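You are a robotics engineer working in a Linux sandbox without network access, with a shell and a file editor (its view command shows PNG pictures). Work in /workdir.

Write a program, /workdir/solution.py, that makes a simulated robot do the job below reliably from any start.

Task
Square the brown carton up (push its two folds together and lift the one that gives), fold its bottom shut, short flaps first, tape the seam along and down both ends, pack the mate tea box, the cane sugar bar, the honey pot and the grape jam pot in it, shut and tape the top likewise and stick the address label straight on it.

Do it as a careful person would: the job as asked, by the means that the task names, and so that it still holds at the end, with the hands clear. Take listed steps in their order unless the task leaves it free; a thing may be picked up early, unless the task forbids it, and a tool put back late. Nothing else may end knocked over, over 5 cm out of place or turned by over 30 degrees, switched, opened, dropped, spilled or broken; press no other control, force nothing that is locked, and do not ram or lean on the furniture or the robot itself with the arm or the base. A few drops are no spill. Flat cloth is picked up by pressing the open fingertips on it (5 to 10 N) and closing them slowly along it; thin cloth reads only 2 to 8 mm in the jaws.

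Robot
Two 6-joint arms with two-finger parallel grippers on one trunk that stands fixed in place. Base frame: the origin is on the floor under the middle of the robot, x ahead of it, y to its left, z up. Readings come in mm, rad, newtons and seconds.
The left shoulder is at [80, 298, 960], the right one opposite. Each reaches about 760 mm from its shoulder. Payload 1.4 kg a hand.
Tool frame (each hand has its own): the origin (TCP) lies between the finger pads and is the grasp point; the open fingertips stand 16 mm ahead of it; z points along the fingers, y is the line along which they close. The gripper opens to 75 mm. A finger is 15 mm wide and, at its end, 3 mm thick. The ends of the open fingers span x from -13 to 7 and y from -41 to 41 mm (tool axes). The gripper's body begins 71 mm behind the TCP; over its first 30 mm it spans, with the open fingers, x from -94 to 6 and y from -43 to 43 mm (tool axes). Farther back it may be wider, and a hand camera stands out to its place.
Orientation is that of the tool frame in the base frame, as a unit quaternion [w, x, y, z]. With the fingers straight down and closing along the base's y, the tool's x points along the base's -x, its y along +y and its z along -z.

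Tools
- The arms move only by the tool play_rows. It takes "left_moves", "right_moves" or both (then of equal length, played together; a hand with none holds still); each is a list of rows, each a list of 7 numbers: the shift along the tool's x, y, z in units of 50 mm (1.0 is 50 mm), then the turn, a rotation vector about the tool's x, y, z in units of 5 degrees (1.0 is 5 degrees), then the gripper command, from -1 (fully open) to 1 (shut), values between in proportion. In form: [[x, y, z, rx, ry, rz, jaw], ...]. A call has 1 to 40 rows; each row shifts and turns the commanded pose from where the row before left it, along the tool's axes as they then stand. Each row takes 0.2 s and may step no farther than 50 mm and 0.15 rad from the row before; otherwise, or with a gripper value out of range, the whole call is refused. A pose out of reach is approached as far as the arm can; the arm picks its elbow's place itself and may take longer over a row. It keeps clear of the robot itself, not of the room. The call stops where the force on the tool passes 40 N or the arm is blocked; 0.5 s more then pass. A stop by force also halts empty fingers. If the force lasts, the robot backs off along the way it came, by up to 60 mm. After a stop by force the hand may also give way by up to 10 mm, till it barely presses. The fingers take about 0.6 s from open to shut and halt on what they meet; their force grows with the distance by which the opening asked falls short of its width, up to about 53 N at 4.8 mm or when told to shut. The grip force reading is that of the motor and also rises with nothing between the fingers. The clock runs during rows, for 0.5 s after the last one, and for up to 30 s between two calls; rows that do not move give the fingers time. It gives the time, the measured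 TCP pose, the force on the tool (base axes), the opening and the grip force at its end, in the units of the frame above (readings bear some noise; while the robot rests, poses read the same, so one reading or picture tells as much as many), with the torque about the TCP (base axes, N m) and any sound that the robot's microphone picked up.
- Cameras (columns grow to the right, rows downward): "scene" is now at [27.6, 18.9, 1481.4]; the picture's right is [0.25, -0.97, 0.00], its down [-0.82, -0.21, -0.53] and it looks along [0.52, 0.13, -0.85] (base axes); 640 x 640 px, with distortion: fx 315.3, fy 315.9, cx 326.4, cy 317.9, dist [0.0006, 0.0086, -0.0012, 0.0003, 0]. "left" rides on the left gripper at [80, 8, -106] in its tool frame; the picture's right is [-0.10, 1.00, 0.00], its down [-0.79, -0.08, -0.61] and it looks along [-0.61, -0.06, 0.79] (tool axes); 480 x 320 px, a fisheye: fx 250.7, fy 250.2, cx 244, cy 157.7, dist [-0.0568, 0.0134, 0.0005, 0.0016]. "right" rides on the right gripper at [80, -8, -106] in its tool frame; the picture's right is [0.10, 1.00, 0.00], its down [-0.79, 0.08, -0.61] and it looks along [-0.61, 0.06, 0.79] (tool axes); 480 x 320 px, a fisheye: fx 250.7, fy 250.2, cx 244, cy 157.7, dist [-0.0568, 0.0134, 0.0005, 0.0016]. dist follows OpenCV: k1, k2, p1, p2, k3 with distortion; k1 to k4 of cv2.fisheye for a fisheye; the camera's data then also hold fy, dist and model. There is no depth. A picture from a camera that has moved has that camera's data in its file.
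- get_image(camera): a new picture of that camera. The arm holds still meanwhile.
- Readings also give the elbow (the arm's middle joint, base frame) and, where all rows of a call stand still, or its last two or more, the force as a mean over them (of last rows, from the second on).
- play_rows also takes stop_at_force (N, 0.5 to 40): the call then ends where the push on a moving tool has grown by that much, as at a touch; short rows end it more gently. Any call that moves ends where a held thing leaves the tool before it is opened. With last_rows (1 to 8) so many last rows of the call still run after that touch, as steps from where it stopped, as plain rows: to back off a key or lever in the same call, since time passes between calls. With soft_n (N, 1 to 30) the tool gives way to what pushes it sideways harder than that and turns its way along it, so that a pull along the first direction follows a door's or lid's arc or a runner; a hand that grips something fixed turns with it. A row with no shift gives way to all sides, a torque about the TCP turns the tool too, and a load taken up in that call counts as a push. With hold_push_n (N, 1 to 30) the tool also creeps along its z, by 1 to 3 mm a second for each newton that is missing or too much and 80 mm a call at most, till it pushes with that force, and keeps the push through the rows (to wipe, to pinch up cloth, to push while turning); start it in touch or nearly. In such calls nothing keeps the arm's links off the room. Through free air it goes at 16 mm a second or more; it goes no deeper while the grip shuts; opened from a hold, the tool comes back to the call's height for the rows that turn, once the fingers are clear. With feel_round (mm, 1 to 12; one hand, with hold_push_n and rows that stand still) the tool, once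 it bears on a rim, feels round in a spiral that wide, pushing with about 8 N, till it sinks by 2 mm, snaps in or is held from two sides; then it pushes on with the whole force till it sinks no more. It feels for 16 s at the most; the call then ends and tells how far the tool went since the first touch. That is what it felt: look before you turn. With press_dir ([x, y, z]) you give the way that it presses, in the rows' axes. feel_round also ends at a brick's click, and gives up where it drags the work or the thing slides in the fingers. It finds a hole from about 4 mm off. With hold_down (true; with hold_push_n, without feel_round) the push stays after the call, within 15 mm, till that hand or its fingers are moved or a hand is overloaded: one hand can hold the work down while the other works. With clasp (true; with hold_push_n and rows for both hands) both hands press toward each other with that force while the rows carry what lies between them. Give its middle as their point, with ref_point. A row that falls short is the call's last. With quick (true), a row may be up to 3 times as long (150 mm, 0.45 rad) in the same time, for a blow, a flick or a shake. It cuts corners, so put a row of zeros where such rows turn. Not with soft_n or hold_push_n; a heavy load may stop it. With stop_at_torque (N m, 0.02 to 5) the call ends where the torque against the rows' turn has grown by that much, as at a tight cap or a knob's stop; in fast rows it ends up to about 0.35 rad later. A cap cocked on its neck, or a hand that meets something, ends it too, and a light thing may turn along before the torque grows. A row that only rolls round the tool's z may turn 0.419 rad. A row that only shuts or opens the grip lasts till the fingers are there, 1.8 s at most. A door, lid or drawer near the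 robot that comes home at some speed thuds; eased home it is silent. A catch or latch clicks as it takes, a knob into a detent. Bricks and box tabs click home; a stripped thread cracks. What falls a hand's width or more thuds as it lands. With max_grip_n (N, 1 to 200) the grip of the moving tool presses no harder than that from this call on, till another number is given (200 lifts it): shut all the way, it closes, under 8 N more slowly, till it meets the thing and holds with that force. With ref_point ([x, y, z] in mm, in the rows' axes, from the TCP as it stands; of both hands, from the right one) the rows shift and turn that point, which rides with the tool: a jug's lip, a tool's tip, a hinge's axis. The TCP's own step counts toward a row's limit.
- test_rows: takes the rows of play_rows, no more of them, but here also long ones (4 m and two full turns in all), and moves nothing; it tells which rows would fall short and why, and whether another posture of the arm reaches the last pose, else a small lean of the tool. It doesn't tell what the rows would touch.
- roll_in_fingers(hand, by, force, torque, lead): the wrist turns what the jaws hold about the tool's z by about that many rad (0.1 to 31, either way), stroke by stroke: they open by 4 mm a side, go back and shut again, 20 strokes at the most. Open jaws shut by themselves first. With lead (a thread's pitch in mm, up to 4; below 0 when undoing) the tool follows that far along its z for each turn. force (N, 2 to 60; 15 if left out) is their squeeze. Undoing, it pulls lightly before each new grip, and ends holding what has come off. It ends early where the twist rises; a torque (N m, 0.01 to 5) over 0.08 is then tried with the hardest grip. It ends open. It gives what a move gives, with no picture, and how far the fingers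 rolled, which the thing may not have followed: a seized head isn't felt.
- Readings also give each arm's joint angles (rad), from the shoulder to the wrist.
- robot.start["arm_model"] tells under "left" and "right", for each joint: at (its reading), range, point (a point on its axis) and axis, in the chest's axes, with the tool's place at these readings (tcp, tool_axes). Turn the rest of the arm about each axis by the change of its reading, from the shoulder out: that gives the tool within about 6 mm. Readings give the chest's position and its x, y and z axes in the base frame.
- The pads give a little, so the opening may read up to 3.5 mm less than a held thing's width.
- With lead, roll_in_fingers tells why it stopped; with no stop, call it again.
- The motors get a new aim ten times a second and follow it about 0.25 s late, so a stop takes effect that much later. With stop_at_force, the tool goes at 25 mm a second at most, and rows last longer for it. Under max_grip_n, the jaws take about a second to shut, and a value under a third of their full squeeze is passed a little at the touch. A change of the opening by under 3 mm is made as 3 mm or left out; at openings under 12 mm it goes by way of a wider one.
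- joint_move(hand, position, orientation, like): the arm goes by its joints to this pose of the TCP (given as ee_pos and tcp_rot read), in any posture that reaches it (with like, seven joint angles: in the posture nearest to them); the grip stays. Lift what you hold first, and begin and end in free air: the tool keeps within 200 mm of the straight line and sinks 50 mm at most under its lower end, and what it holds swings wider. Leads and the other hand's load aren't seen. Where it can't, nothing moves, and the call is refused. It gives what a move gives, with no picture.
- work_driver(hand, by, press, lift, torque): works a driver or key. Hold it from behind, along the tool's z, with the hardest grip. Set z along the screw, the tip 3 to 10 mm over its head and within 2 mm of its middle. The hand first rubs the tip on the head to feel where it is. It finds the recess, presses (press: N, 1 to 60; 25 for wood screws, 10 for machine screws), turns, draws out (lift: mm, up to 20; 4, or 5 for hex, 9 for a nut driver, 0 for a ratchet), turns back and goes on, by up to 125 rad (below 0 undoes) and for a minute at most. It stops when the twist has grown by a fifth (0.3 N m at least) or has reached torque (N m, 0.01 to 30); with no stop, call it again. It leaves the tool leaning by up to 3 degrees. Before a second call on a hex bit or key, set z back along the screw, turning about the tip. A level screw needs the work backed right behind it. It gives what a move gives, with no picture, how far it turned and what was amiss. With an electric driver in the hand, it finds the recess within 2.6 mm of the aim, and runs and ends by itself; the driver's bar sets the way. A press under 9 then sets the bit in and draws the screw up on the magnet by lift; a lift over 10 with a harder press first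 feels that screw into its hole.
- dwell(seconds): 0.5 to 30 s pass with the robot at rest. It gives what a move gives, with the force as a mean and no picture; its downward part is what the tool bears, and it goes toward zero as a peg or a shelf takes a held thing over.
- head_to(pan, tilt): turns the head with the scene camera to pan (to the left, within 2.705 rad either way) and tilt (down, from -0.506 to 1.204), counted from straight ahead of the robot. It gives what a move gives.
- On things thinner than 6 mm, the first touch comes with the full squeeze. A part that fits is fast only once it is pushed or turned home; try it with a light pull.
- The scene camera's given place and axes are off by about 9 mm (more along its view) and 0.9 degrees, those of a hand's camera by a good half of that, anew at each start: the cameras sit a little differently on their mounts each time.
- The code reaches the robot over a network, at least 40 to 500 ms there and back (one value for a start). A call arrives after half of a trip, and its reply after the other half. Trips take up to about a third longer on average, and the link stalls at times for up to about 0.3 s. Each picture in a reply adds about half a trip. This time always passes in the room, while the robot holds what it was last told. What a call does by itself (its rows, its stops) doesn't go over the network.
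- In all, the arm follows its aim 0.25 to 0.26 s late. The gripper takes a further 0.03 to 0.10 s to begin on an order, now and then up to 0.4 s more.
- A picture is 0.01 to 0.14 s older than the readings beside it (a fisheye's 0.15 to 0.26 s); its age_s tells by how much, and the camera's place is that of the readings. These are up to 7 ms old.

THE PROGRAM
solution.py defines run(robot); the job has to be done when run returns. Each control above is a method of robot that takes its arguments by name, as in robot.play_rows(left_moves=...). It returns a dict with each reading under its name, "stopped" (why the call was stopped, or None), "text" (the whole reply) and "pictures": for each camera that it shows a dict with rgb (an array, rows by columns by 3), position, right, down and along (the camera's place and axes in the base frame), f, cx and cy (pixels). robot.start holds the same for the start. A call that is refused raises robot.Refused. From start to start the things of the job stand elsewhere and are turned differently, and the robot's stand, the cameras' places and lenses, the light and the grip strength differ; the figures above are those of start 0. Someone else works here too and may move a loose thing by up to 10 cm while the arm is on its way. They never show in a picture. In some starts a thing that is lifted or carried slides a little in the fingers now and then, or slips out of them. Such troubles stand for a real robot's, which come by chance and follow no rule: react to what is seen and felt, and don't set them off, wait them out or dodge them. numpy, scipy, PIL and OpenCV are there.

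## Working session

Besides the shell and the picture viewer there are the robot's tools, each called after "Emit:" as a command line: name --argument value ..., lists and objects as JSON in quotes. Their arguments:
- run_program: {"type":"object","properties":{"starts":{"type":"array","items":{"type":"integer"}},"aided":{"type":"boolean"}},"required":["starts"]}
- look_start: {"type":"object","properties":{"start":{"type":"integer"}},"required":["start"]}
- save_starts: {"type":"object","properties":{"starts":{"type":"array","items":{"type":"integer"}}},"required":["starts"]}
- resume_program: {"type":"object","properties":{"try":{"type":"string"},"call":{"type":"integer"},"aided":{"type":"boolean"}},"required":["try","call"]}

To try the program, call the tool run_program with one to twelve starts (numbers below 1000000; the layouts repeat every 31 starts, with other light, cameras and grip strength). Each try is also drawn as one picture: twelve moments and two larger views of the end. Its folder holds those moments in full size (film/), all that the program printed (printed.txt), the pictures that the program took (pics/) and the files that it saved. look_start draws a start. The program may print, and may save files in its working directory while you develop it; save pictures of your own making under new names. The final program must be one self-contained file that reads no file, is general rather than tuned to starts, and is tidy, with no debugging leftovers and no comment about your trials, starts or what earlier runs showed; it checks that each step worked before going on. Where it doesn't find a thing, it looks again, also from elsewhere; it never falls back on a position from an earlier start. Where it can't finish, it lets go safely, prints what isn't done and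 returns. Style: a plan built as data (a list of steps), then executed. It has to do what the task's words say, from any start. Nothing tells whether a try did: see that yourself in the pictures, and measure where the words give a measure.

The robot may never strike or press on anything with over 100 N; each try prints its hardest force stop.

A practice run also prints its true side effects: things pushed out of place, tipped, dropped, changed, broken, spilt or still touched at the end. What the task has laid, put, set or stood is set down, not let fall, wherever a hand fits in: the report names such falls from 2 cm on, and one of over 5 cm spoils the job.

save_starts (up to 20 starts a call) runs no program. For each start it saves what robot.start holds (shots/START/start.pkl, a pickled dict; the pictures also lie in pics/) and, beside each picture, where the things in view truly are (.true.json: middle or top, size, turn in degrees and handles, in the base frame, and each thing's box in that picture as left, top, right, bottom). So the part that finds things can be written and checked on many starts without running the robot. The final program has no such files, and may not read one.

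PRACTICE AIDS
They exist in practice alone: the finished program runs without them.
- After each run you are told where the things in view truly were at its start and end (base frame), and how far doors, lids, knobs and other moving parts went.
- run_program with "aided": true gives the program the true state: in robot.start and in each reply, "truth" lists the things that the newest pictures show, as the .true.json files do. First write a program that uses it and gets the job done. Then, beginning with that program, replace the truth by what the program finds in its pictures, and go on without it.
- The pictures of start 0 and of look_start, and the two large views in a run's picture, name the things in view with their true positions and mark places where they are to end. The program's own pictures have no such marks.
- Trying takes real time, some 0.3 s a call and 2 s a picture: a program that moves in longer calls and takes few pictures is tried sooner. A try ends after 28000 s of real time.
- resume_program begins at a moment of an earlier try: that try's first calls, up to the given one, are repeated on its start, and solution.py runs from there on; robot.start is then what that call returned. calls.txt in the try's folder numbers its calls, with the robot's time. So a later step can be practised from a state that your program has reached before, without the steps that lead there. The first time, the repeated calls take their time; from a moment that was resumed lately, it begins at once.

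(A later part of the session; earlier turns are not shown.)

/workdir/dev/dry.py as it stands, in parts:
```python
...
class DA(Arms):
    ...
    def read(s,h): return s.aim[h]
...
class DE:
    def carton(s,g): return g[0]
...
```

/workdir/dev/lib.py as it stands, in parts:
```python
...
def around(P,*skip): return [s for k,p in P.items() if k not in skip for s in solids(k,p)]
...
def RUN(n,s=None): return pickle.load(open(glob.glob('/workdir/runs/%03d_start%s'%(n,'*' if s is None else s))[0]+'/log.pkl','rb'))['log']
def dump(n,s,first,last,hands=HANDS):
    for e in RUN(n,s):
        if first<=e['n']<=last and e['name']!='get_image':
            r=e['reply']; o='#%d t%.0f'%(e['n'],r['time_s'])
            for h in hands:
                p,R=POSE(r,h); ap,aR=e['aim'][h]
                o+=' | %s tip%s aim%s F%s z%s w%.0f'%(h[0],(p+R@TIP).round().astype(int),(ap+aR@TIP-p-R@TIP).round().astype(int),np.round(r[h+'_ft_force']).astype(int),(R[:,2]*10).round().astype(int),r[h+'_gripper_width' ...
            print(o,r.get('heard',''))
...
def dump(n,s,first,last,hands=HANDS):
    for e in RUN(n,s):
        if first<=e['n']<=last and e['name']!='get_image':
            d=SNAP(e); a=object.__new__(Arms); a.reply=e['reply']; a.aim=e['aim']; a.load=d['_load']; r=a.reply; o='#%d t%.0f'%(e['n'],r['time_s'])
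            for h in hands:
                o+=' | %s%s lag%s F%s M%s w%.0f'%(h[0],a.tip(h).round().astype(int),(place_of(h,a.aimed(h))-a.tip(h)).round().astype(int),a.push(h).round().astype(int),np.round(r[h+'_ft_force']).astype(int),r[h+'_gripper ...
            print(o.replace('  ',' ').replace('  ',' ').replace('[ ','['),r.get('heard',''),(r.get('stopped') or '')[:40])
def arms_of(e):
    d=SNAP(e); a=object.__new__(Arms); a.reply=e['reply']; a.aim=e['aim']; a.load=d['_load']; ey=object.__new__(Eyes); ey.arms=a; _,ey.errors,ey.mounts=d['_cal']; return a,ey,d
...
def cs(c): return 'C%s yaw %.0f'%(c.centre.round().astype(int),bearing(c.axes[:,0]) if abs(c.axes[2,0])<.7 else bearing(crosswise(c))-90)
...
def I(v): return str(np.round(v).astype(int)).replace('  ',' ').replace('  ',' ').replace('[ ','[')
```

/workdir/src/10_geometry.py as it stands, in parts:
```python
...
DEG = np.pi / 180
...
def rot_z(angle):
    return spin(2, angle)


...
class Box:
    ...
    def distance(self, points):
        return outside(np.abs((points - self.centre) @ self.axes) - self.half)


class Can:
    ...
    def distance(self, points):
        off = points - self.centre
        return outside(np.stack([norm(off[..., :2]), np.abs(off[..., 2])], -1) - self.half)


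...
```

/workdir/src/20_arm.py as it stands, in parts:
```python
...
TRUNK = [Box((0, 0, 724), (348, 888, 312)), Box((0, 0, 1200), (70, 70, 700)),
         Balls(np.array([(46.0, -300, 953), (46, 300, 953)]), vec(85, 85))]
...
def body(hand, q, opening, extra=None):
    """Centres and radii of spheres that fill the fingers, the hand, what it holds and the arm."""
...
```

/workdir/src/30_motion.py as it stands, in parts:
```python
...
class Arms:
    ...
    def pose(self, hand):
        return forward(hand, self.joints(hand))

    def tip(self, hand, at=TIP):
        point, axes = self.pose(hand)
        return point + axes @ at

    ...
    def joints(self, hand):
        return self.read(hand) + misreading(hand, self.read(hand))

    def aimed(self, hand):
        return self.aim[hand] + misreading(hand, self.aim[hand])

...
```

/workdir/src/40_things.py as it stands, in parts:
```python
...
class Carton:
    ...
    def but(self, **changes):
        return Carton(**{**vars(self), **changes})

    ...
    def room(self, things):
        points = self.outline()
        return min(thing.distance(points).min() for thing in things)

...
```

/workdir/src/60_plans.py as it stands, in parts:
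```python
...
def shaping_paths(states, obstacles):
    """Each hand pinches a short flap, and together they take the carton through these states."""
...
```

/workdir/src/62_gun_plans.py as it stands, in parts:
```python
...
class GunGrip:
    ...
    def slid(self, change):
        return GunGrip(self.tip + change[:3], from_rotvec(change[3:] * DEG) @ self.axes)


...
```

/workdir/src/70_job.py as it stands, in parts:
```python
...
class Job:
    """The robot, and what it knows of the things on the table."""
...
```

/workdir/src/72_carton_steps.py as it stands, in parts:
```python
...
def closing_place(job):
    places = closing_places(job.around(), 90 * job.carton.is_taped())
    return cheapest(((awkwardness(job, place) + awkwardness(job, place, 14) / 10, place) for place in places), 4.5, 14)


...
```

```bash
cd /workdir; cat src/60_plans.py; cat src/70_job.py
```

```text
# ---------------------------------------------------------------- ways of handling the carton

FLOOR = [Box((750, 0, TABLE - 40), (940, 1500, 80), work=TIPS)]
UNKNOWN_ROOM = [Box((750, 0, TABLE), (940, 1500, 160)), Box((900, 0, 870), (440, 1000, 280))]


def effort(paths):
    return sum(path.strain + path.cost for path in paths)


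def easiest(paths):
    return min(((effort([path]), path) for path in paths), key=lambda plan: plan[0])


def tight(gap, roomy=25):
    """The strain of a carried thing that passes another at this distance."""
    return strain(90, gap, roomy)


def vantage_path(hand, mount, spot, obstacles):
    """A posture from which the hand's camera, at its place and attitude on the hand, looks down on a spot."""
    sight, (head, tilt) = mount[1][:, 2], grid(range(-180, 180, 20), (0, 15, 30))
    axes = pointing(head, tilt) @ from_rotvec(unit(np.cross(sight, Z)) * np.arccos(sight[2]))
    return Path(hand, [(vec(*spot, TABLE) - axes @ sight * 330, axes, obstacles, tilt / 30)], FULL_OPENING, mount[0])


def hands_for(first, second):
    """Which of two places each hand takes: the left one takes that which lies farther to the left."""
    return dict(zip(HANDS, (0, 1) if first[1] > second[1] else (1, 0)))


def pinch_station(carton, index, obstacles, tilts, places, away=0, skip=(), ways=(0.5,)):
    """The station of a hand that pinches an upper flap, or that stands `away` from it, ready to slide on."""
    tilt, roll, place, way = grid(tilts, (0, 180), places, ways)
    hinge, along, normal = carton.flap(index, carton.upper[index])
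    edge = np.cross(normal, along)
    axes = np.column_stack([edge, normal, along]) @ pointing(0, tilt, 0, roll)
    return (hinge + along * 50 + edge * place[:, None] + unit(along - (along + axes[:, :, 2]) * way[:, None]) * away, axes,
            obstacles + carton.boxes(skip=skip), abs(tilt) / 200 + abs(place) / 200)


def pinch_stations(cartons, index, obstacles, tilts, places, ways=(0.5,)):
    """Stations for a hand that slides on to an upper flap, holds it through these states and slides off it."""
    return [pinch_station(carton, index, obstacles, tilts, places, away, ways=ways)
            for carton, away in [(cartons[0], 52)] + [(carton, 0) for carton in cartons] + [(cartons[-1], 52)]]


def nudging_path(states, spot, inward, obstacles):
    """The shut fingertips come down beside the flat carton and push its edge through these states."""
    tilt, lean, roll = grid(range(-15, 46, 15), range(-45, 46, 15), range(0, 360, 90))
    stations = []
    for carton, gap, high in [(states[0], 12, 80), (states[0], 12, 0), *[(state, 0, 0) for state in states], (states[-1], 12, 40)]:
        push = carton.axes @ inward
        axes, point = pointing(bearing(push), tilt, lean, roll), vec(*carton.place(*spot)[:2], TABLE + 2 + high) - push * gap
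        stations.append((touching(point, -push, axes), axes, FLOOR + obstacles + carton.boxes(work=range(12), by=FINGERS),
                         abs(tilt - 10) / 40 + abs(lean) / 60))
    return *easiest(Path(hand, stations, rigid=True, roomy=12) for hand in HANDS), states


def nudging_plan(flat, things):
    """The push that brings the flat carton nearest to a place with room for the hands at both folds."""
    def poorness(carton):
        beside = carton.place(np.outer((-1, 1), (205, 240, 290)), vec(20, 60, 110))
        room = min((thing.distance(beside) - vec(20, 40, 55)).min() for thing in things)
        return (np.maximum(0, 1 - room / 30) ** 2 * 3 + things.crowding(carton, 25, 90)
                + (wrap(bearing(carton.axes[:, 0]) + 82) / 25) ** 2 + (norm(carton.centre[:2] - vec(480, -20)) / 120) ** 2)

    pushes = [(vec(x, 0, 126 * side), -Z * side) for x in (-160, -120, -80, 0, 80, 120, 160) for side in (1, -1)]
    pushes += [(vec(186 * side, 0, z), -X * side) for z in (-100, -35, 0, 35, 100) for side in (1, -1)]
    options, least = [], min(10, flat.room(things) - 2)
    for spot, inward in pushes:
        states = nudged(flat, spot, inward)
        for count, state in enumerate(states[1:], 2):
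            if state.room(things) < least:
                break
            options.append((poorness(state), states[:count], spot, inward))
    options.sort(key=lambda option: option[0])
    return cheapest((nudging_path(*option[1:], things) for option in options), 5, 40)


SQUARING = (2, 2, 2, 24, 45, 62, 76, 90, 106, 85, 65, 50)


def squaring_paths(flat, obstacles):
    """The left hand stops the first fold while the right one lifts the second, with level fingertips, and pushes it over."""
    along, yaw = flat.axes[:, 0], bearing(flat.axes[:, 0])
    front = flat.wall(3)[0] - along * 8
    states = [lying(front, yaw, corner) for corner in np.maximum(SQUARING, flat.corner)]
    lean, roll, more, swing = grid((-45, -30, -14, -7, 0, 7, 14, 30, 45), (90, 270), (-20, -10, 0, 10), (-18, 0, 18))
    dislike = abs(lean) / 100 + abs(more) / 20 + abs(swing) / 30
    options = []
    for offset in (0, -30, 30):
        stations = {hand: [] for hand in HANDS}
        for step, carton in enumerate(states):
            gap, high = {0: (20, 75), 1: (20, 0), len(states) - 1: (22, 12)}.get(step, (0, 0))
            aside, lower = carton.axes[:, 2] * offset + Z * high, 14 * min(1, carton.corner / 90) ** 2
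            first = front - along * (LENGTH / 2 + 3 + 1.5 * high * (step > 0)) + aside
            second = carton.wall(0)[0] + carton.axes @ heading(carton.corner) * (WIDTH / 2 - lower) + aside + Z
            second += along * (gap + max(0, lower * np.cos(carton.corner * DEG)))
            panels = lying(front, yaw, min(carton.corner, 85)).boxes(work=range(12), by=FINGERS)
            stations["left"].append((first, pointing(yaw, 34 + more, lean, roll), FLOOR + obstacles + panels, dislike))
            stations["right"].append((second, pointing(yaw + 180 + swing, 30 - carton.corner / 12 + more, lean, roll),
                                      FLOOR + obstacles + carton.boxes(work=range(12), by=FINGERS),
                                      dislike + ((lean / 11) ** 4 + 9 * (more < -10)) * (step < 4)))
        stop = Path("left", stations["left"], roomy=14, rigid=True)
        lift = [(point, axes, near + [stop.balls(2)], dislike) for point, axes, near, dislike in stations["right"]]
        level = Path("right", lift[:4], roomy=14, rigid=True).picks[0]
        lift[:4] = [(point, axes[level], near, dislike[level]) for point, axes, near, dislike in lift[:4]]
        paths = {"left": stop, "right": Path("right", lift, roomy=14)}
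        options.append((effort(paths.values()) + abs(offset) / 100, paths))
    return *min(options, key=lambda option: option[0]), states


def carrying_path(tube, goal, obstacles, flaps, above):
    """One hand pinches one of these flaps and carries the carton to its goal."""
    states = carried(tube, goal.but(corner=tube.corner), above)
    options = []
    for index in flaps:
        places = range(-90, 91, 30) if index > 1 else (-50, -25, 0, 25, 50)
        stations = pinch_stations(states, index, FLOOR + obstacles, range(-90, 91, 10), places, (0.45, 0.95))
        options += [Path(hand, stations, 36, rigid=True, roomy=14) for hand in HANDS]
    cost, path = easiest(options)
    return cost + tight(min(carton.room(obstacles) for carton in states[2:]) + 3), path, states


def facing_flaps(carton, pair):
    """The short (0) or long (1) flap that each hand works on."""
    return {hand: 2 * pair + k for hand, k in hands_for(carton.wall(2 * pair)[0], carton.wall(2 * pair + 1)[0]).items()}


def shaping_paths(states, obstacles):
    """Each hand pinches a short flap, and together they take the carton through these states."""
    flaps = facing_flaps(states[-1], 0)
    stations = {hand: pinch_stations(states, flaps[hand], FLOOR + obstacles, range(-60, 61, 15), (-48, -24, 0, 24, 48))
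                for hand in HANDS}
    paths = pair_paths(stations, opening=36, rigid=True, roomy=16)
    return effort(paths.values()) + tight(min(carton.room(obstacles) for carton in states[1:]) + 3), paths, states


def clasping_paths(first, goal, obstacles):
    """Both hands press the pad of one finger on a long wall near its end, and swing the carton on to its end."""
    spot = vec(87 * goal.axes[2, 0], 0, -22)
    states, stations = tumbled(first, goal, spot, 72), {}
    slant, swing, roll, part = grid((33, 40, 47, 54), range(-90, 1, 10), (90, 270), (0.55, 0.7, 0.85, 1))
    stops = [(first, 35), (first, 12)] + [(state, 0) for state in states] + [(goal, 12), (goal, 35)]
    for hand, index in facing_flaps(goal, 1).items():
        stations[hand] = []
        for carton, gap in stops:
            middle, normal, _ = carton.wall(index)
            turn = crosswise(carton) * (swing + part * np.arccos(min(1, -carton.axes[2, 2])) / DEG)[:, None]
            axes = from_rotvec(turn * DEG) @ pointing(bearing(-normal), slant, 0, roll)
            inward = axes[:, :, 1] * -np.sign(axes[:, :, 1] @ normal)[:, None]
            point = middle + carton.axes @ spot + normal * (CARD / 2 + gap) + inward * FULL_OPENING / 2
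            stations[hand].append((point, axes, FLOOR + obstacles + carton.boxes(work=[index], by=8), abs(slant - 35) / 30 + 1 - part))
    paths = pair_paths(stations, opening=FULL_OPENING, rigid=True, roomy=14, stride=50)
    return effort(paths.values()) + tight(min(carton.room(obstacles) for carton in states[1:]) + 3), paths, states


def quarter_turned(carton, x, y, yaw):
    """The carton at this place after a quarter turn that takes its upper side away from the robot."""
    across = crosswise(carton)
    return carton.but(centre=vec(x, y, 0), axes=rot_z(yaw + 90 - bearing(across)) @ from_rotvec(across * 90 * DEG) @ carton.axes).rested()


def upending_plan(carton, things):
    x, y, _ = carton.centre
    goals = [quarter_turned(carton, *place) for place in zip(*grid((x, x + 15, x + 30), (y, y - 30), (-25, -12, 0)))]
    goals.sort(key=lambda goal: things.crowding(goal, 50, 110) + norm((goal.centre - carton.centre)[:2]) / 100
               + norm(crosswise(goal) - heading(78)))
    return cheapest((clasping_paths(carton, goal, things) for goal in goals), 3, 12)


def righting_path(first, goal, obstacles):
    """One hand pinches the uppermost flap of the carton that stands on its end, and rolls it on to its bottom."""
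    index = int(first.axes[2, 0] < 0)
    states = tumbled(first, goal, (first.flap(index, 0)[0] - first.centre) @ first.axes, 36)
    states = [state.folded({index: np.interp(state.axes[2, 2], (0, 0.6, 0.9), (0, -20, 0))}) for state in states]
    stations = pinch_stations(states, index, FLOOR + obstacles, range(-90, 91, 10), (-50, -25, 0, 25, 50), (0.45, 0.95))
    cost, path = easiest(Path(hand, stations, 36, rigid=True, roomy=14) for hand in HANDS)
    return cost + tight(min(carton.room(obstacles) for carton in states[1:]) + 3), path, states


def righting_plan(carton, things):
    def plan(side):
        places = grid(range(440, 541, 20), range(-100, 61, 20), np.arange(25, 76, 10) * side)
        goals = sorted((quarter_turned(carton, *place) for place in zip(*places)), key=lambda goal: (
            things.crowding(goal, 50, 85) + norm((goal.centre - carton.centre)[:2]) / 200 + crosswise(goal)[1] / 2))
        return cheapest((righting_path(carton, goal, things) for goal in goals), 3, 40)

    return cheapest(map(plan, (-1, 1)), 15)


def slid(first, last):
    """The states of the standing carton as it slides from one place to another."""
    yaw, swing = bearing(first.axes[:, 0]), wrap(bearing(last.axes[:, 0]) - bearing(first.axes[:, 0]), 180)
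    steps = int(max(abs(swing) / 18, norm(last.centre - first.centre) / 60, abs(last.corner - first.corner) / 22)) + 2
    return [first.but(centre=first.centre + (last.centre - first.centre) * vec(part, part, 0), axes=rot_z(yaw + swing * part),
                      corner=first.corner + (last.corner - first.corner) * part) for part in np.linspace(0, 1, steps)[1:]]


def short_flap_paths(carton, obstacles):
    """Both hands push the short flaps in, each with the pad of its outer finger, as far as the goods let them."""
    flaps, stations, deepest = facing_flaps(carton, 0), {}, 124 if carton.is_taped() else 135
    first = min(carton.upper[:2])
    stops = [(first, 100, 14), (first, 58, 12), *[(angle, 58, 2) for angle in np.linspace(first + 15, deepest, 9)],
             (90, 58, 2), (55, 58, 12), (55, 58, 50)]
    tilt, lean, roll = grid(range(-30, 41, 10), range(-30, 31, 10), (90, 270))
    for hand, index in flaps.items():
        inward = -carton.wall(index)[1]
        axes = pointing(bearing(inward), tilt, lean, roll)
        aside = axes[:, :, 1] * np.sign(axes[:, :, 1] @ inward)[:, None] * 22 + carton.wall(3)[1] * 22
        stations[hand] = []
        for angle, out, gap in stops:
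            now = carton.folded({0: angle, 1: angle})
            hinge, along, normal = now.flap(index, angle)
            stations[hand].append((hinge + along * out + normal * gap + aside, axes, obstacles + now.boxes(skip=[4 + index]),
                                   (lean / 20) ** 2 * 0.2 + ((tilt - angle / 4) / 20) ** 2 * 0.3))
    paths = pair_paths(stations, opening=44, roomy=25)
    for hand, path in paths.items():
        path.pushing = np.array([loaded(hand, q, -carton.flap(flaps[hand], angle)[2] * (1.5 + angle / 55) * (gap < 5))
                                 for q, (angle, _, gap) in zip(path.q, stops)])
    return effort(paths.values()), paths


FIRST_FLAP = (0, 0, 15, 30, 42, 50, 60, 68)
SECOND_FLAP = ((0, 30, 0), (0, 8, 0), (3, 0, 4), (12, 0, 7), (25, 0, 7), (40, 0, 6), (55, 0, 6), (70, 0, 6), (85, 0, 6),
               (92, 0, 7))


def long_flap_paths(carton, obstacles):
    """One hand turns the first long flap while the other keeps both short ones down and then pushes the second."""
    turner, helper, first, second = "left", "right", 2, 3
    away, level = carton.wall(second)[1], carton.folded({0: 90, 1: 90})
    begun = [angle * (angle > 8) for angle in carton.upper]
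    lean, swing = grid((0, -8, -16), (-10, 0, 10))
    axes = pointing(bearing(-carton.axes[:, 0]) + swing, 46, lean, 180)
    point = carton.place(-63, -swing, HEIGHT / 2 - 10)
    bridge = Path(helper, [(point + away * aside + Z * high, axes, obstacles, abs(lean + 8) / 30 + abs(swing) / 15)
                           for aside, high in ((0, 110), (0, 35), (0, 0), (20, 0), (30, 110))], 10, rigid=True)
    stations = []
    for step, angle in enumerate(np.maximum(FIRST_FLAP, begun[first]), -1):
        near = [bridge.balls(3)] if step < 4 else []
        near += [level.folded({second: a}).boxes()[4 + second] for a in (20, 40, 60, 80)] * (step == 4)
        now = level.folded({first: angle, second: 90 if step > 4 else begun[second]})
        stations.append(pinch_station(now, first, obstacles + near, range(50, 81, 5), (-95, -85), 52 * (step < 0), [4 + first]))
    turn = Path(turner, stations, 6, rigid=True, roomy=10)
    tilt, lean, roll, place = grid((30, 45, 60), range(-45, 46, 15), range(0, 360, 45), range(-60, 61, 30))
    axes, stations = pointing(bearing(-away), tilt, lean, roll), []
    stops = [(max(angle, begun[second]), gap, force) for angle, gap, force in SECOND_FLAP]
    for angle, gap, _ in stops:
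        now = level.folded({first: 50, second: angle})
        hinge, along, normal = now.flap(second, angle)
        point = hinge + along * 62 + normal * (2 + gap) + carton.axes[:, 0] * place[:, None]
        stations.append((touching(point, normal, axes), axes, obstacles + [turn.balls(5)] + now.boxes(work=[4 + second]),
                         (lean / 30) ** 2 * 0.2 + ((tilt - 45) / 20) ** 2 * 0.3 + abs(place) / 200))
    push = Path(helper, stations, 0, rigid=True, roomy=10)
    push.stops = stops
    return effort([bridge, turn, push]), bridge, turn, push


def cheapest(options, good, tries=99):
    """The first plan that costs no more than `good`, else the best of those tried."""
    best = None
    for _, plan in zip(range(tries), options):
        best = plan if best is None or plan[0] < best[0] else best
        if best[0] <= good:
            break
    return best


def sound(plan, what):
    if plan[0] > 20:
        raise Trouble(f"there is no room or reach to {what}")
    return plan[1:]


def closing_places(things, lower):
    """Places where the flaps can be folded, the best first; `lower` is the angle of the flaps that the carton stands on."""
    places = [standing(x, y, yaw, lower=[lower] * 4) for x, y, yaw in
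              zip(*grid(range(430, 506, 15), range(-75, 46, 20), (-68, -76) if lower else (-64, -72)))]
    return sorted(places, key=lambda place: things.crowding(place, 50, 70) + norm(place.centre[:2] - vec(450, -15)) / 60
                  + place.axes[0, 0] * bool(lower))


def standing_path(tube, goal, obstacles, slope):
    """One hand scoops the lying tube's upper flap up till it lines up with the fingers, pinches it and stands the tube up."""
    def edge(carton):
        hinge, along, _ = carton.flap(2, 0)
        return hinge + along * FLAP

    lifted = pitched(tube, slope)
    states = carried(lifted, goal.but(corner=tube.corner))
    stations = pinch_stations(states, 2, FLOOR + obstacles, range(-70, 71, 10), range(-60, 61, 30))
    scoop = []
    for (point, axes, _, dislike), part, above in zip(stations[:1] + stations[1:2] * 3, (0, 0, 0, 0.4), (14, 14, 26, 26)):
        now = pitched(tube, slope * part)
        scoop.append((point + edge(now) - edge(lifted) + lifted.axes[:, 1] * above, axes,
                      FLOOR + obstacles + now.boxes(skip=[6]), dislike))
    cost, path = easiest(Path(hand, scoop + stations[1:], 56, rigid=True, roomy=14) for hand in HANDS)
    return cost + slope / 20 + tight(min(carton.room(obstacles) for carton in states[2:]) + 3), path, states


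def standing_plan(tube, things):
    """Stands the lying tube bottom up, if possible where its flaps can be folded."""
    goals = closing_places(things, 0)[:8:4]
    goals += [goals[0].but(axes=rot_z(bearing(tube.axes[:, 0])))]
    return cheapest((standing_path(tube, goal, things, slope) for goal in goals for slope in (20, 30, 40)), 3.5)


def lies_well(flat, things):
    cost, _, states = squaring_paths(flat, things)
    return cost < 5 and standing_plan(states[-1], things)[0] < 6
# ---------------------------------------------------------------- keeping track of things

TABLE_SPOTS = np.column_stack(grid((420, 620), (-450, -150, 150, 450)))


class Job:
    """The robot, and what it knows of the things on the table."""

    def __init__(self, arms, eyes):
        self.arms, self.eyes = arms, eyes
        self.poses, self.table, self.carton, self.guesses = {}, None, None, []
        self.gun_home = self.gun_ready = self.label_on = None
        self.packed, self.attempt = [], 0

    def around(self, *skip):
        skip += tuple(load.name for load in self.arms.load.values() if load)
        return Bench({name: pose for name, pose in self.poses.items() if name not in skip}, *self.table)

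    def everything(self, *skip):
        return FLOOR + self.around(*skip) + self.carton.boxes() if self.carton else UNKNOWN_ROOM

    def park(self):
        for hand in sorted(HANDS, key=lambda hand: -self.arms.tip(hand)[2]):
            self.arms.park(hand, self.everything())

    def expect(self, *states):
        """Notes how the carton should stand after the next move, and how else it may."""
        self.guesses = [*states, self.carton]

    def look_at_carton(self):
        self.carton = (self.guesses or [self.carton])[0]
        self.park()
        self.carton, self.guesses = self.eyes.carton(self.guesses or [self.carton]), []
        return self.carton

    def views(self, near):
        """Pictures of the table: from the head, and then from above its parts, beginning at `near`."""
        self.park()
        yield self.eyes.look()
        for spot in sorted([near, *TABLE_SPOTS], key=lambda spot: norm(spot - near)):
            cost, path = easiest(vantage_path(hand, self.eyes.mounts[hand], spot, self.everything())
                                 for hand in HANDS if not self.arms.load[hand])
            if cost < 10:
                self.arms.begin({path.hand: path.q[0]}, self.everything(), FULL_OPENING)
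                yield self.eyes.look(path.hand)

    def locate(self, name):
        for view in self.views(self.poses.get(name, vec(500, 0))[:2]):
            sights = find_things(view, [name], self.carton, self.poses)
            if sights:
                self.poses |= sights
                return sights[name]
        raise Trouble(f"the {name} is nowhere to be seen")

    def confirm(self, name, hand, within):
        """Finds a thing's pose more exactly from the hand that is about to take it."""
        pose, shown = LOOKS[name].confirm(self.eyes.look(hand), self.poses[name])
        if shown < 0.2 or norm(pose[:2] - self.poses[name][:2]) > within:
            raise Trouble(f"the {name} is not where it was")
        self.poses[name] = pose


def survey(job):
    """Calibrates the arms and cameras on the things that lie about, and finds them all."""
    arms, eyes = job.arms, job.eyes

    def take_stock(view):
        sights = find_things(view, LOOKS)
        if "flat" not in sights:
            raise Trouble("the flat carton is not to be seen")
        x, y, yaw = sights["flat"] = right_way_round(view, sights["flat"])
        job.poses = {name: pose for name, pose in sights.items() if name != "flat"} | {"leaflet": find_leaflet(view)}
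        job.table, job.carton = find_table(view), lying(vec(x, y, 0) - heading(yaw) * WIDTH / 2, yaw, 2)
        return sights

    job.park()
    arms.call("head_to", pan=HEAD_PANS[job.attempt % len(HEAD_PANS)], tilt=HEAD_TILT)
    views = [eyes.raw("scene")]
    sights = take_stock(views[0])
    for hand in HANDS:
        for posture in SURVEY_POSTURES[hand]:
            arms.travel(hand, vec(*posture) * DEG, job.everything())
            views.append(eyes.raw(hand))
        arms.park(hand, job.everything())
    if eyes.calibrate(views, {name: sights[name] for name in LANDMARKS if name in sights}) < 0.3:
        raise Trouble("the cameras do not agree on where things are")
    for name in sorted(LOOKS.keys() - take_stock(eyes.look()).keys()):
        job.locate(name)
```

```bash
cd /workdir; tail -n 40 runs/116_start2/out.txt | cut -c1-220; echo; tail -n 30 runs/116_start46/out.txt | cut -c1-220
```

```text
#4 find tea scene [323 477  92] 0.71 [-6 -13  -1]
#4 find sugar scene [504 482 108] 0.89 [-8 -10   2]
#4 find honey scene [551 -251    0] 0.86 [-2 -1  0]
#4 find jam scene [365 -206    0] 0.91 [-3  0  0]
#4 find label scene [393 313  -3] 0.93 [-7 -7  0]
#4 find gun scene [488 -355    1] 0.54 [7  0 -1]
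calibrated 0.43
#31 find flat scene [439  20 115] 0.77 
#31 find tea scene [327 490  93] 0.82 [-2  0  0]
#31 find sugar scene [511 494 105] 0.90 [-1  2 -1]
#31 find honey scene [551 -251    0] 0.83 [-2 -1  0]
#31 find jam scene [364 -206    0] 0.93 [-4  0  0]
#31 find label scene [397 322  -4] 0.76 [-3  2 -1]
#31 find gun scene [487 -356    0] 0.55 [6 -1 -2]
== #31 survey done t=73 cpu 10
#32 find gun scene [487 -356    0] 0.55 [6 -1 -2]
#45 find gun scene [486 -503   42] 0.55 [4 3 2]
== #45 turn_gun done t=110 cpu 1
#46 find honey scene [551 -251    0] 0.85 [-2 -1  0]
#48 confirm honey right [553 -251    0] 1.00 [0 -1  0]
#50 confirm honey right [553 -250    0] 1.00 [0 0 0]
#62 MOVED honey pot [ 482. -351.  794.] -> [ 484. -351.  770.] 2 since 61
#68 find jam scene [365 -205    0] 0.69 [-3  1  0]
#70 confirm jam right [367 -206    0] 1.00 [-1  0  0]
#72 confirm jam right [367 -207    0] 1.00 [-1 -1  0]
#83 MOVED grape jam pot [ 378. -325.  792.] -> [ 381. -325.  769.] 0 since 82
== #86 clear_away done t=186 cpu 7
#113 SHORT left  row 6 (row 6: the arm would meet the robot's body; short by 6.0 mm and 0.0 rad)
#113 TROUBLE square the carton up: a pose was out of reach [('shift', 542), ('_p', 2776), ('play', 465), ('send', 502)]
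#116 SHORT left  row 1 (row 1: the arm would meet the robot's body; short by 8.0 mm and 0.0 rad)
#116 TROUBLE square the carton up: a pose was out of reach [('shift', 542), ('_p', 2776), ('play', 465), ('send', 502)]
#119 SHORT left  row 1 (row 1: the arm would meet the robot's body; short by 8.0 mm and 0.0 rad)
#119 TROUBLE square the carton up: a pose was out of reach [('shift', 542), ('_p', 2776), ('play', 465), ('send', 502)]
#122 SHORT left  row 1 (row 1: the arm would meet the robot's body; short by 8.0 mm and 0.0 rad)
#122 TROUBLE square the carton up: a pose was out of reach [('shift', 542), ('_p', 2776), ('play', 465), ('send', 502)]
#125 SHORT left  row 1 (row 1: the arm would meet the robot's body; short by 8.0 mm and 0.0 rad)
#125 TROUBLE square the carton up: a pose was out of reach [('shift', 542), ('_p', 2776), ('play', 465), ('send', 502)]
#128 SHORT left  row 1 (row 1: the arm would meet the robot's body; short by 8.0 mm and 0.0 rad)
#128 TROUBLE free the hands: a pose was out of reach [('shift', 542), ('_p', 2776), ('play', 465), ('send', 502)]
GAVE UP square the carton up

== #125 take_stock_again done t=245 cpu 3
#125 TROUBLE square the carton up: there is no room or reach to true the carton up [('succeeds', 2745), ('true_up', 2041), ('sound', 1526)]
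#126 LOOK 336/0.93 C[439 -27 868] yaw -65 up [ 0  0 57] corner 48 U[ 5 -1 -5  7] L[0 0 0 0] ERR [-7  0  1] -0 2 [ 5 -2 -6  7] 
#127 find tea scene [326 322  77] 0.78 [-4  1  1]
#127 find sugar scene [494 484  20] 0.85 [-5  3  0]
#127 find honey scene [483 -376    0] 0.77 [-3 -1  0]
#127 find jam scene [575 -325    0] 0.74 [-4  0  0]
#127 find label scene [440 332 -30] 0.88 [-3  4  1]
#127 find gun scene [485 -506   40] 0.45 [5 1 0]
== #127 take_stock_again done t=245 cpu 2
#127 TROUBLE square the carton up: there is no room or reach to true the carton up [('succeeds', 2745), ('true_up', 2041), ('sound', 1526)]
#128 LOOK 335/0.92 C[438 -27 868] yaw -65 up [ 0  0 57] corner 48 U[ 5 -1 -5  8] L[0 0 0 0] ERR [-8  0  1] 0 2 [ 5 -3 -6  8] 
#129 find tea scene [326 323  77] 0.77 [-4  2  1]
#129 find sugar scene [494 484  20] 0.85 [-5  3  0]
#129 find honey scene [484 -377    0] 0.77 [-2 -2  0]
#129 find jam scene [575 -325    0] 0.74 [-4  0  0]
#129 find label scene [440 332 -30] 0.89 [-3  4  1]
#129 find gun scene [485 -506   40] 0.45 [5 1 0]
== #129 take_stock_again done t=245 cpu 2
#129 TROUBLE square the carton up: there is no room or reach to true the carton up [('succeeds', 2745), ('true_up', 2041), ('sound', 1526)]
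#130 LOOK 336/0.93 C[438 -27 868] yaw -65 up [ 0  0 57] corner 48 U[ 5 -1 -5  8] L[0 0 0 0] ERR [-7  0  1] 0 2 [ 5 -3 -6  8] 
#131 find tea scene [326 322  77] 0.77 [-4  1  1]
#131 find sugar scene [494 484  21] 0.86 [-5  3  1]
#131 find honey scene [483 -377    0] 0.80 [-3 -2  0]
#131 find jam scene [575 -325    0] 0.75 [-4  0  0]
#131 find label scene [440 332 -30] 0.87 [-3  4  1]
#131 find gun scene [485 -506   40] 0.44 [5 1 0]
== #131 take_stock_again done t=245 cpu 2
#131 TROUBLE square the carton up: there is no room or reach to true the carton up [('succeeds', 2745), ('true_up', 2041), ('sound', 1526)]
GAVE UP square the carton up
```

```bash
cd /workdir; cat > /tmp/a.py <<'EOF'
exec(open('/workdir/dev/lib.py').read())
dump(116,2,104,116)
for e in RUN(116,2):
    if e['n'] in (112,113,116):
        a,ey,d=arms_of(e)
        q=a.joints('left'); print(e['n'],q/DEG, a.pose('left')[1][:,2], a.tip('left'))
        c,r=body('left',q,0)
        for p in TRUNK:
            g=p.distance(c)-r; i=g[:-2].argmin(); print('  ',g[:-2].min(),i,len(g),c[i],r[i])
        print(e['reply']['text'][:600] if e['n']==113 else '')
        print('aim', a.aimed('left')/DEG)
EOF
OMP_NUM_THREADS=1 python3 /tmp/a.py; grep -h "meet the robot" runs/*/out.txt | cut -c1-120 | sort | uniq -c | sort -rn | head -20; grep -l "meet the robot" runs/*/out.txt
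```

```text
#104 t222 | l[350 196 745] lag[35 -78 53] F[15 -23 -19] M[-8 19 6] w0 | r[495 -117 811] lag[-71 77 15] F[-8 19 -5] M[9 -19 8] w7  
#105 t226 | l[348 199 743] lag[3 -15 1] F[8 -7 -15] M[-4 5 10] w0 | r[491 -99 845] lag[-15 21 4] F[-2 4 -1] M[2 -5 1] w8  
#106 t228 | l[348 200 743] lag[0 -10 -2] F[8 -6 -15] M[-2 2 6] w0 | r[480 -66 873] lag[-16 14 -3] F[-1 3 -3] M[3 -3 2] w8  
#107 t230 | l[348 200 743] lag[-3 -6 -5] F[7 -5 -15] M[-3 2 7] w0 | r[465 -33 888] lag[-12 8 -8] F[-1 3 -4] M[2 -3 5] w8  
#108 t232 | l[348 200 743] lag[-4 -6 -6] F[7 -5 -15] M[-5 4 8] w0 | r[454 -3 892] lag[-17 10 -14] F[-1 3 -6] M[1 -5 5] w8  
#109 t234 | l[348 200 742] lag[-5 -5 -6] F[7 -5 -15] M[-6 6 6] w0 | r[465 7 893] lag[-43 34 -22] F[-4 8 -8] M[7 -8 9] w7  
#110 t236 | l[348 201 742] lag[-10 3 -11] F[6 -3 -14] M[-4 3 9] w0 | r[458 -12 892] lag[-5 -2 -10] F[0 1 -2] M[0 -1 2] w8  
#111 t239 | l[348 203 742] lag[-13 5 -13] F[6 -3 -14] M[-4 2 10] w0 | r[481 -65 876] lag[-3 2 0] F[0 1 0] M[1 -1 0] w8  
#112 t241 | l[331 223 743] lag[-3 -1 -1] F[0 0 -1] M[1 0 0] w0 | r[502 -113 871] lag[0 -1 -1] F[0 0 0] M[-1 0 0] w8  
#113 t243 | l[325 233 768] lag[-3 9 44] F[-74 38 142] M[0 -1 -1] w0 | r[506 -119 906] lag[2 -7 35] F[-4 -6 11] M[-7 -1 -2] w8  
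#114 t244 | l[325 233 768] lag[0 0 0] F[0 0 0] M[0 -1 -1] w0 | r[506 -119 906] lag[0 0 0] F[0 0 0] M[-2 0 0] w8  
#115 t246 | l[325 233 768] lag[0 0 0] F[0 0 0] M[0 0 -1] w0 | r[506 -119 906] lag[0 0 0] F[0 0 0] M[-1 0 -1] w8  
#116 t247 | l[325 233 768] lag[-27 8 77] F[-131 69 250] M[0 -2 -1] w0 | r[506 -119 906] lag[0 0 0] F[0 0 0] M[-1 0 0] w8  
112 [ -9.7  13.9 161.  -28.4  -3.7 -29.5] [ 0.5 -0.2 -0.8] [330.5 223.4 742.7]
   -9.590971496809516 41 52 [184.4 210.7 810.3] 20.0
   214.0046595956139 41 52 [184.4 210.7 810.3] 20.0
   56.52287365750735 46 52 [ 206.6  276.9 1034.4] 40.0

aim [-10.2  13.8 161.4 -28.4  -3.2 -29.9]
113 [ -7.5   3.4 161.  -17.3  -4.5 -27.8] [ 0.5 -0.1 -0.8] [324.9 233.  768.2]
   -14.748198562442838 41 52 [179.3 219.2 836.5] 20.0
   214.35441619926874 41 52 [179.3 219.2 836.5] 20.0
   53.87779375553686 46 52 [ 191.4  284.3 1056. ] 40.0
      1 right hand would fall short: row 36, 37, 38, 39, 40 (row 36: the arm would meet the robot's body; short by 5.0 mm and 0.
      1 right hand would fall short: row 35, 36, 37, 38, 39, 40 (row 35: the arm would meet the robot's body; short by 6.0 mm an
      1 right hand would fall short: row 35, 36, 37, 38, 39, 40 (row 35: the arm would meet the robot's body; short by 5.0 mm an
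      1 left hand would fall short: row 39, 40 (row 39: the arm would meet the robot's body; short by 3.0 mm and 0.0 rad; no cle
      1 #70 SHORT left  row 32 (row 32: the arm would meet the robot's body; short by 8.0 mm and 0.0 rad)
      1 #64 SHORT right row 34 (row 34: the arm would meet the robot's body; short by 15.0 mm and 0.052 rad)
      1 #27 SHORT right row 35 (row 35: the arm would meet the robot's body; short by 31.0 mm and 0.122 rad)
      1 #227 SHORT right row 1 (row 1: the arm would meet the robot's body; short by 7.0 mm and 0.017 rad)
      1 #128 SHORT left  row 1 (row 1: the arm would meet the robot's body; short by 8.0 mm and 0.0 rad)
      1 #125 SHORT left  row 1 (row 1: the arm would meet the robot's body; short by 8.0 mm and 0.0 rad)
      1 #122 SHORT left  row 1 (row 1: the arm would meet the robot's body; short by 8.0 mm and 0.0 rad)
      1 #119 SHORT left  row 1 (row 1: the arm would meet the robot's body; short by 8.0 mm and 0.0 rad)
      1 #116 SHORT left  row 1 (row 1: the arm would meet the robot's body; short by 8.0 mm and 0.0 rad)
      1 #113 SHORT left  row 6 (row 6: the arm would meet the robot's body; short by 6.0 mm and 0.0 rad)
runs/055_start0/out.txt
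runs/056_start0/out.txt
runs/063_start3/out.txt
runs/066_start16/out.txt
runs/071_start9/out.txt
runs/116_start2/out.txtTraceback (most recent call last):
  File "/tmp/a.py", line 10, in <module>
    print(e['reply']['text'][:600] if e['n']==113 else '')
          ~~~~~~~~~~^^^^^^^^
KeyError: 'text'
```

```bash
cd /workdir; grep -n "LOOK\|== #\|TROUBLE" runs/116_start46/out.txt | sed -n 1,14p | cut -c1-170; cat > /tmp/b.py <<'EOF'
exec(open('/workdir/dev/lib.py').read())
L=RUN(116,46)
e=[e for e in L if e['n']==126][0]
a,ey,d=arms_of(e)
print(d.keys())
job=Job(a,ey)
for k in ('poses','table','carton','packed'): setattr(job,k,d[k])
print({k:I(v) for k,v in job.poses.items()},job.table,cs(job.carton),job.carton.corner)
tube,things=job.carton,job.around()
t=time.time()
c,goal=closing_place(job); print(c,cs(goal),time.time()-t)
for place in (goal,tube):
  for swing in (-40,-55,-25,-10,0):
    bent = place.but(corner=152, axes=rot_z(swing) @ goal.axes)
    states=[tube] + slid(tube, bent) + slid(bent, goal.but(corner=86))
    cost,paths,_=shaping_paths(states, things)
    print(swing,round(cost,1),{h:round(p.strain,1) for h,p in paths.items()},[int(s.room(things)) for s in states], time.time()-t)
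EOF
OMP_NUM_THREADS=1 python3 /tmp/b.py; sed -n 1,200p src/40_things.py
```

```text
16:== #31 survey done t=66 cpu 10
19:== #45 turn_gun done t=99 cpu 1
28:== #87 clear_away done t=160 cpu 7
29:#112 LOOK 316/0.93 316/0.93 C[441  41 791] yaw -88 up [-57  -2   0] corner 39 U[0 0 0 0] L[0 0 0 0] ERR [-4  3  1] 1 1 [ 0 -2  0  0] 
30:== #112 square_up done t=208 cpu 2
31:#123 LOOK 335/0.93 255/0.59 C[439 -27 868] yaw -65 up [ 0  0 57] corner 48 U[ 5 -1 -5  7] L[0 0 0 0] ERR [-7  0  1] -0 2 [ 5 -2 -6  7] 
32:== #123 stand_bottom_up done t=245 cpu 3
33:#123 TROUBLE square the carton up: there is no room or reach to true the carton up [('succeeds', 2745), ('true_up', 2041), ('sound', 1526)]
34:#124 LOOK 336/0.93 C[438 -27 868] yaw -65 up [ 0  0 57] corner 48 U[ 5 -1 -5  8] L[0 0 0 0] ERR [-7  0  1] 0 2 [ 5 -3 -6  8] 
41:== #125 take_stock_again done t=245 cpu 3
42:#125 TROUBLE square the carton up: there is no room or reach to true the carton up [('succeeds', 2745), ('true_up', 2041), ('sound', 1526)]
43:#126 LOOK 336/0.93 C[439 -27 868] yaw -65 up [ 0  0 57] corner 48 U[ 5 -1 -5  7] L[0 0 0 0] ERR [-7  0  1] -0 2 [ 5 -2 -6  7] 
50:== #127 take_stock_again done t=245 cpu 2
51:#127 TROUBLE square the carton up: there is no room or reach to true the carton up [('succeeds', 2745), ('true_up', 2041), ('sound', 1526)]
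dict_keys(['poses', 'table', 'carton', 'guesses', 'gun_home', 'gun_ready', 'label_on', 'packed', 'attempt', '_load', '_cal'])
{'tea': '[326 323 77]', 'sugar': '[494 484 20]', 'honey': '[483 -377 0]', 'jam': '[575 -325 0]', 'label': '[440 332 -31]', 'gun': '[485 -506 40]', 'leaflet': '[644 -38 -4]'} [np.float64(250.0), np.float64(-636.0), np.float64(672.0)] C[438 -27 868] yaw -65 48.091694806555104
0.8955780368866194 C[445 -15 868] yaw -64 2.685154438018799
-40 28.9 {'left': np.float64(1.0), 'right': np.float64(25.1)} [67, 77, 92, 111, 103, 93, 91, 95, 87, 65] 3.1241888999938965
-55 28.8 {'left': np.float64(1.0), 'right': np.float64(25.1)} [67, 83, 102, 110, 93, 80, 102, 107, 91, 65] 3.5865373611450195
-25 103.5 {'left': np.float64(67.6), 'right': np.float64(25.1)} [67, 72, 83, 101, 84, 69, 77, 89, 83, 65] 3.9286048412323
-10 79.4 {'left': np.float64(44.2), 'right': np.float64(25.1)} [67, 67, 76, 92, 86, 84, 84, 90, 80, 65] 4.298298120498657
0 110.0 {'left': np.float64(67.5), 'right': np.float64(25.1)} [67, 64, 72, 88, 98, 104, 97, 94, 78, 65] 4.6153037548065186
-40 28.9 {'left': np.float64(1.0), 'right': np.float64(25.1)} [67, 78, 94, 115, 110, 102, 99, 101, 88, 65] 4.98607063293457
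-55 28.8 {'left': np.float64(1.0), 'right': np.float64(25.1)} [67, 84, 104, 114, 98, 86, 107, 112, 92, 65] 5.371232509613037
-25 75.8 {'left': np.float64(44.1), 'right': np.float64(25.1)} [67, 73, 86, 104, 94, 82, 87, 95, 84, 65] 5.695309638977051
-10 77.7 {'left': np.float64(41.6), 'right': np.float64(25.1)} [67, 69, 78, 96, 97, 98, 94, 97, 81, 65] 5.975300073623657
0 118.6 {'left': np.float64(78.1), 'right': np.float64(25.1)} [67, 66, 74, 91, 109, 118, 107, 97, 79, 65] 6.190471649169922
# ---------------------------------------------------------------- the things of the job

TABLE = 740.0
LENGTH, WIDTH, HEIGHT, FLAP, CARD = 224.0, 154.0, 101.0, 75.0, 4.0
GYRATION = 130.0
GOODS = {"tea": (95, 52, 42), "sugar": (80, 48, 36), "honey": (52, 52, 46), "jam": (52, 52, 46)}
POTS = ("honey", "jam")


def solids(name, pose):
    """The obstacles that a thing makes at this x, y and yaw."""
    axes = rot_z(pose[2])

    def at(x, y, z):
        return vec(*pose[:2], TABLE) + axes @ vec(x, y, z)

    if name in POTS:
        return [Can(at(0, 0, 23), 26, 46)]
    if name in GOODS:
        return [Box(at(0, 0, GOODS[name][2] / 2), GOODS[name], axes)]
    return {"label": [Box(at(26, 0, 37), (118, 120, 75), axes), Box(at(0, 0, 74), (114, 76, 2), axes)],
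            "gun": [Can(at(0, 0, 29), 53, 58), Box(at(-121, -32, 24), (122, 24, 48), axes),
                    Box(at(-60, -30, 29), (50, 50, 58), axes), Box(at(85, -32, 28), (100, 28, 56), axes @ rot_z(-38))],
            "leaflet": [Box(at(92, 0, 120), (50, 430, 330), axes @ rot_y(30))]}[name]


class Bench(list):
    """The obstacles that these things make on a table with this near edge and these sides."""

    def __init__(self, poses, near, right, left):
        super().__init__(solid for name, pose in poses.items() for solid in solids(name, pose))
        self.near, self.right, self.left = near, right, left

    def crowding(self, carton, roomy, inset=0):
        """How poor a place is for the carton, whose middle has to be `inset` from the table's edge."""
        return strain(90, carton.room(self), roomy) + 30 * (carton.centre[0] < self.near + inset)


class Carton:
    """The carton: its middle, its axes (x along the long walls, z through the ends) and its corner angle.

    Flap angles count from open (0) to shut (90), for the ends +z and -z and the walls +x, -x, +y and -y."""

    def __init__(self, centre, axes, upper=(0, 0, 0, 0), lower=(0, 0, 0, 0), corner=90):
        self.centre, self.axes, self.corner = np.asarray(centre, float), axes, corner
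        self.upper, self.lower = list(upper), list(lower)

    def but(self, **changes):
        return Carton(**{**vars(self), **changes})

    def folded(self, angles):
        """The same carton with the upper flaps of this dict at their angles."""
        return self.but(upper=[angles.get(index, angle) for index, angle in enumerate(self.upper)])

    def shut(self, angle=90):
        return self.but(upper=[angle] * 4)

    def half_round(self, axis):
        """The same carton, described in axes that are turned half round their x (0) or z (2)."""
        if axis == 2:
            order = (1, 0, 3, 2)
            return Carton(self.centre, self.axes @ rot_z(180), *[[end[k] for k in order] for end in (self.upper, self.lower)], self.corner)
        order = (0, 1, 3, 2)
        return Carton(self.centre, self.axes @ rot_x(180), *[[end[k] for k in order] for end in (self.lower, self.upper)], 180 - self.corner)

    def facing(self):
        """The same carton, described so that its wall 3 is the nearer long one."""
        return self.half_round(2) if self.axes[:, 0] @ heading(-45) < 0 else self

    def is_taped(self):
        """Whether its lower end is shut."""
        return max(self.lower) > 80

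    def seam_gap(self):
        return WIDTH - FLAP * np.sin(vec(*self.upper[2:]) * DEG).sum()

    def place(self, x=0.0, y=0.0, z=0.0):
        return self.centre + np.stack(np.broadcast_arrays(x, y, z), -1) @ self.axes.T

    def wall(self, index):
        """Middle, outward normal and width of a wall."""
        sign, across = (1, -1)[index % 2], self.axes @ heading(self.corner)
        if index < 2:
            return self.centre + sign * self.axes[:, 0] * LENGTH / 2, sign * np.cross(across, self.axes[:, 2]), WIDTH
        return self.centre + sign * across * WIDTH / 2, sign * self.axes[:, 1], LENGTH

    def flap(self, index, angle, end=1):
        """Middle of the hinge, direction from it to the free edge and outward normal of a flap."""
        middle, normal, _ = self.wall(index)
        up, cos, sin = self.axes[:, 2] * end, np.cos(angle * DEG), np.sin(angle * DEG)
        return middle + up * (HEIGHT / 2 - CARD * (index < 2)), up * cos - normal * sin, normal * cos + up * sin

    def boxes(self, work=(), skip=(), by=TIPS):
        """The panels as obstacles. Walls are numbered 0 to 3, upper flaps 4 to 7 and lower flaps 8 to 11."""
        parts = []
        for index in range(4):
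            middle, normal, width = self.wall(index)
            parts.append((middle, normal, self.axes[:, 2], width + CARD, HEIGHT))
        for end, angles in ((1, self.upper), (-1, self.lower)):
            for index, angle in enumerate(angles):
                hinge, along, normal = self.flap(index, angle, end)
                parts.append((hinge + along * FLAP / 2, normal, along, self.wall(index)[2] - 6, FLAP))
        return [Box(middle, (CARD, width, length), np.column_stack([normal, np.cross(along, normal), along]),
                    by * (k in work)) for k, (middle, normal, along, width, length) in enumerate(parts) if k not in skip]

    def outline(self):
        """Points along the edges of all panels."""
        along = np.linspace(-1, 1, 7)
        rim = np.array([(0, a, b) for a in along for b in (-1, 1)] + [(0, a, 0) for a in (-1, 0, 1)])
        return np.vstack([box.centre + rim * box.half @ box.axes.T for box in self.boxes()])

    def room(self, things):
        points = self.outline()
        return min(thing.distance(points).min() for thing in things)

    def rested(self, above=0.0):
        return self.but(centre=self.centre + Z * (TABLE + CARD / 2 + above - self.outline()[:, 2].min()))


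def lying(front, yaw, corner):
    """The carton on the long wall whose middle is at `front`. Its end +z is the bottom."""
    axes = rot_z(yaw) @ rot_x(90)
    return Carton(vec(*front[:2], TABLE + CARD / 2) + axes @ heading(corner) * WIDTH / 2, axes, corner=corner)


def standing(x, y, yaw, **state):
    return Carton(vec(x, y, 0), rot_z(yaw), **state).rested()


def nudged(flat, spot, inward):
    """The states of the flat carton after each 20 mm that a fingertip pushes its edge at this spot."""
    states = [flat]
    for _ in range(6):
        now = states[-1]
        push = now.axes @ inward
        lever = np.cross(now.axes @ spot, push)[2] / GYRATION
        step = 20 / (1 + lever ** 2)
        states.append(now.but(centre=now.centre + push * step, axes=rot_z(lever * step / GYRATION / DEG) @ now.axes))
    return states


def pitched(tube, angle):
    """The lying tube with its bottom end lifted by this angle."""
    hinge, along, _ = tube.flap(3, 0, -1)
    edge, turn = hinge + along * FLAP, from_rotvec(np.cross(tube.axes[:, 2], Z) * angle * DEG)
    return tube.but(centre=edge + turn @ (tube.centre - edge), axes=turn @ tube.axes)


def carried(first, last, above=15.0):
    """The states of the carton as it is lifted, turned and set down again."""
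    turn = to_rotvec(last.axes @ first.axes.T)
    steps = int(max(norm(turn) / (18 * DEG), norm(last.centre - first.centre) / 60, 1)) + 2
    return [first] + [first.but(centre=first.centre + (last.centre - first.centre) * part,
                                axes=from_rotvec(turn * part) @ first.axes).rested(above)
                      for part in np.linspace(0, 1, steps)] + [last]


def crosswise(carton):
    """The level direction across the carton's long walls that points to the left."""
    return carton.axes[:, 1] * np.sign(carton.axes[1, 1])


def tumbled(first, goal, spot, hanging):
    """The states of the carton as it is lifted at a spot till it hangs at this angle, and rolled down on its next side."""
    feet = np.array([point for point in goal.outline() if point[2] < TABLE + 8])
    edge, falling, rising = feet[(feet @ np.cross(crosswise(goal), Z)).argmin()], [], []
    for angle in np.linspace(hanging, 90, int((90 - hanging) / 12) + 2):
        back = from_rotvec(crosswise(goal) * (angle - 90) * DEG)
        falling.append(goal.but(centre=edge + back @ (goal.centre - edge), axes=back @ goal.axes))
    swing = bearing(crosswise(goal)) - bearing(crosswise(first))
    for part in np.linspace(0, 1, 7):
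        axes = rot_z(swing * part) @ from_rotvec(crosswise(first) * hanging * part * DEG) @ first.axes
        place = first.place(*spot) + (falling[0].place(*spot) - first.place(*spot)) * part
        rising.append(first.but(centre=place - axes @ spot, axes=axes).rested(min(14, 30 * part)))
    return rising + falling
```

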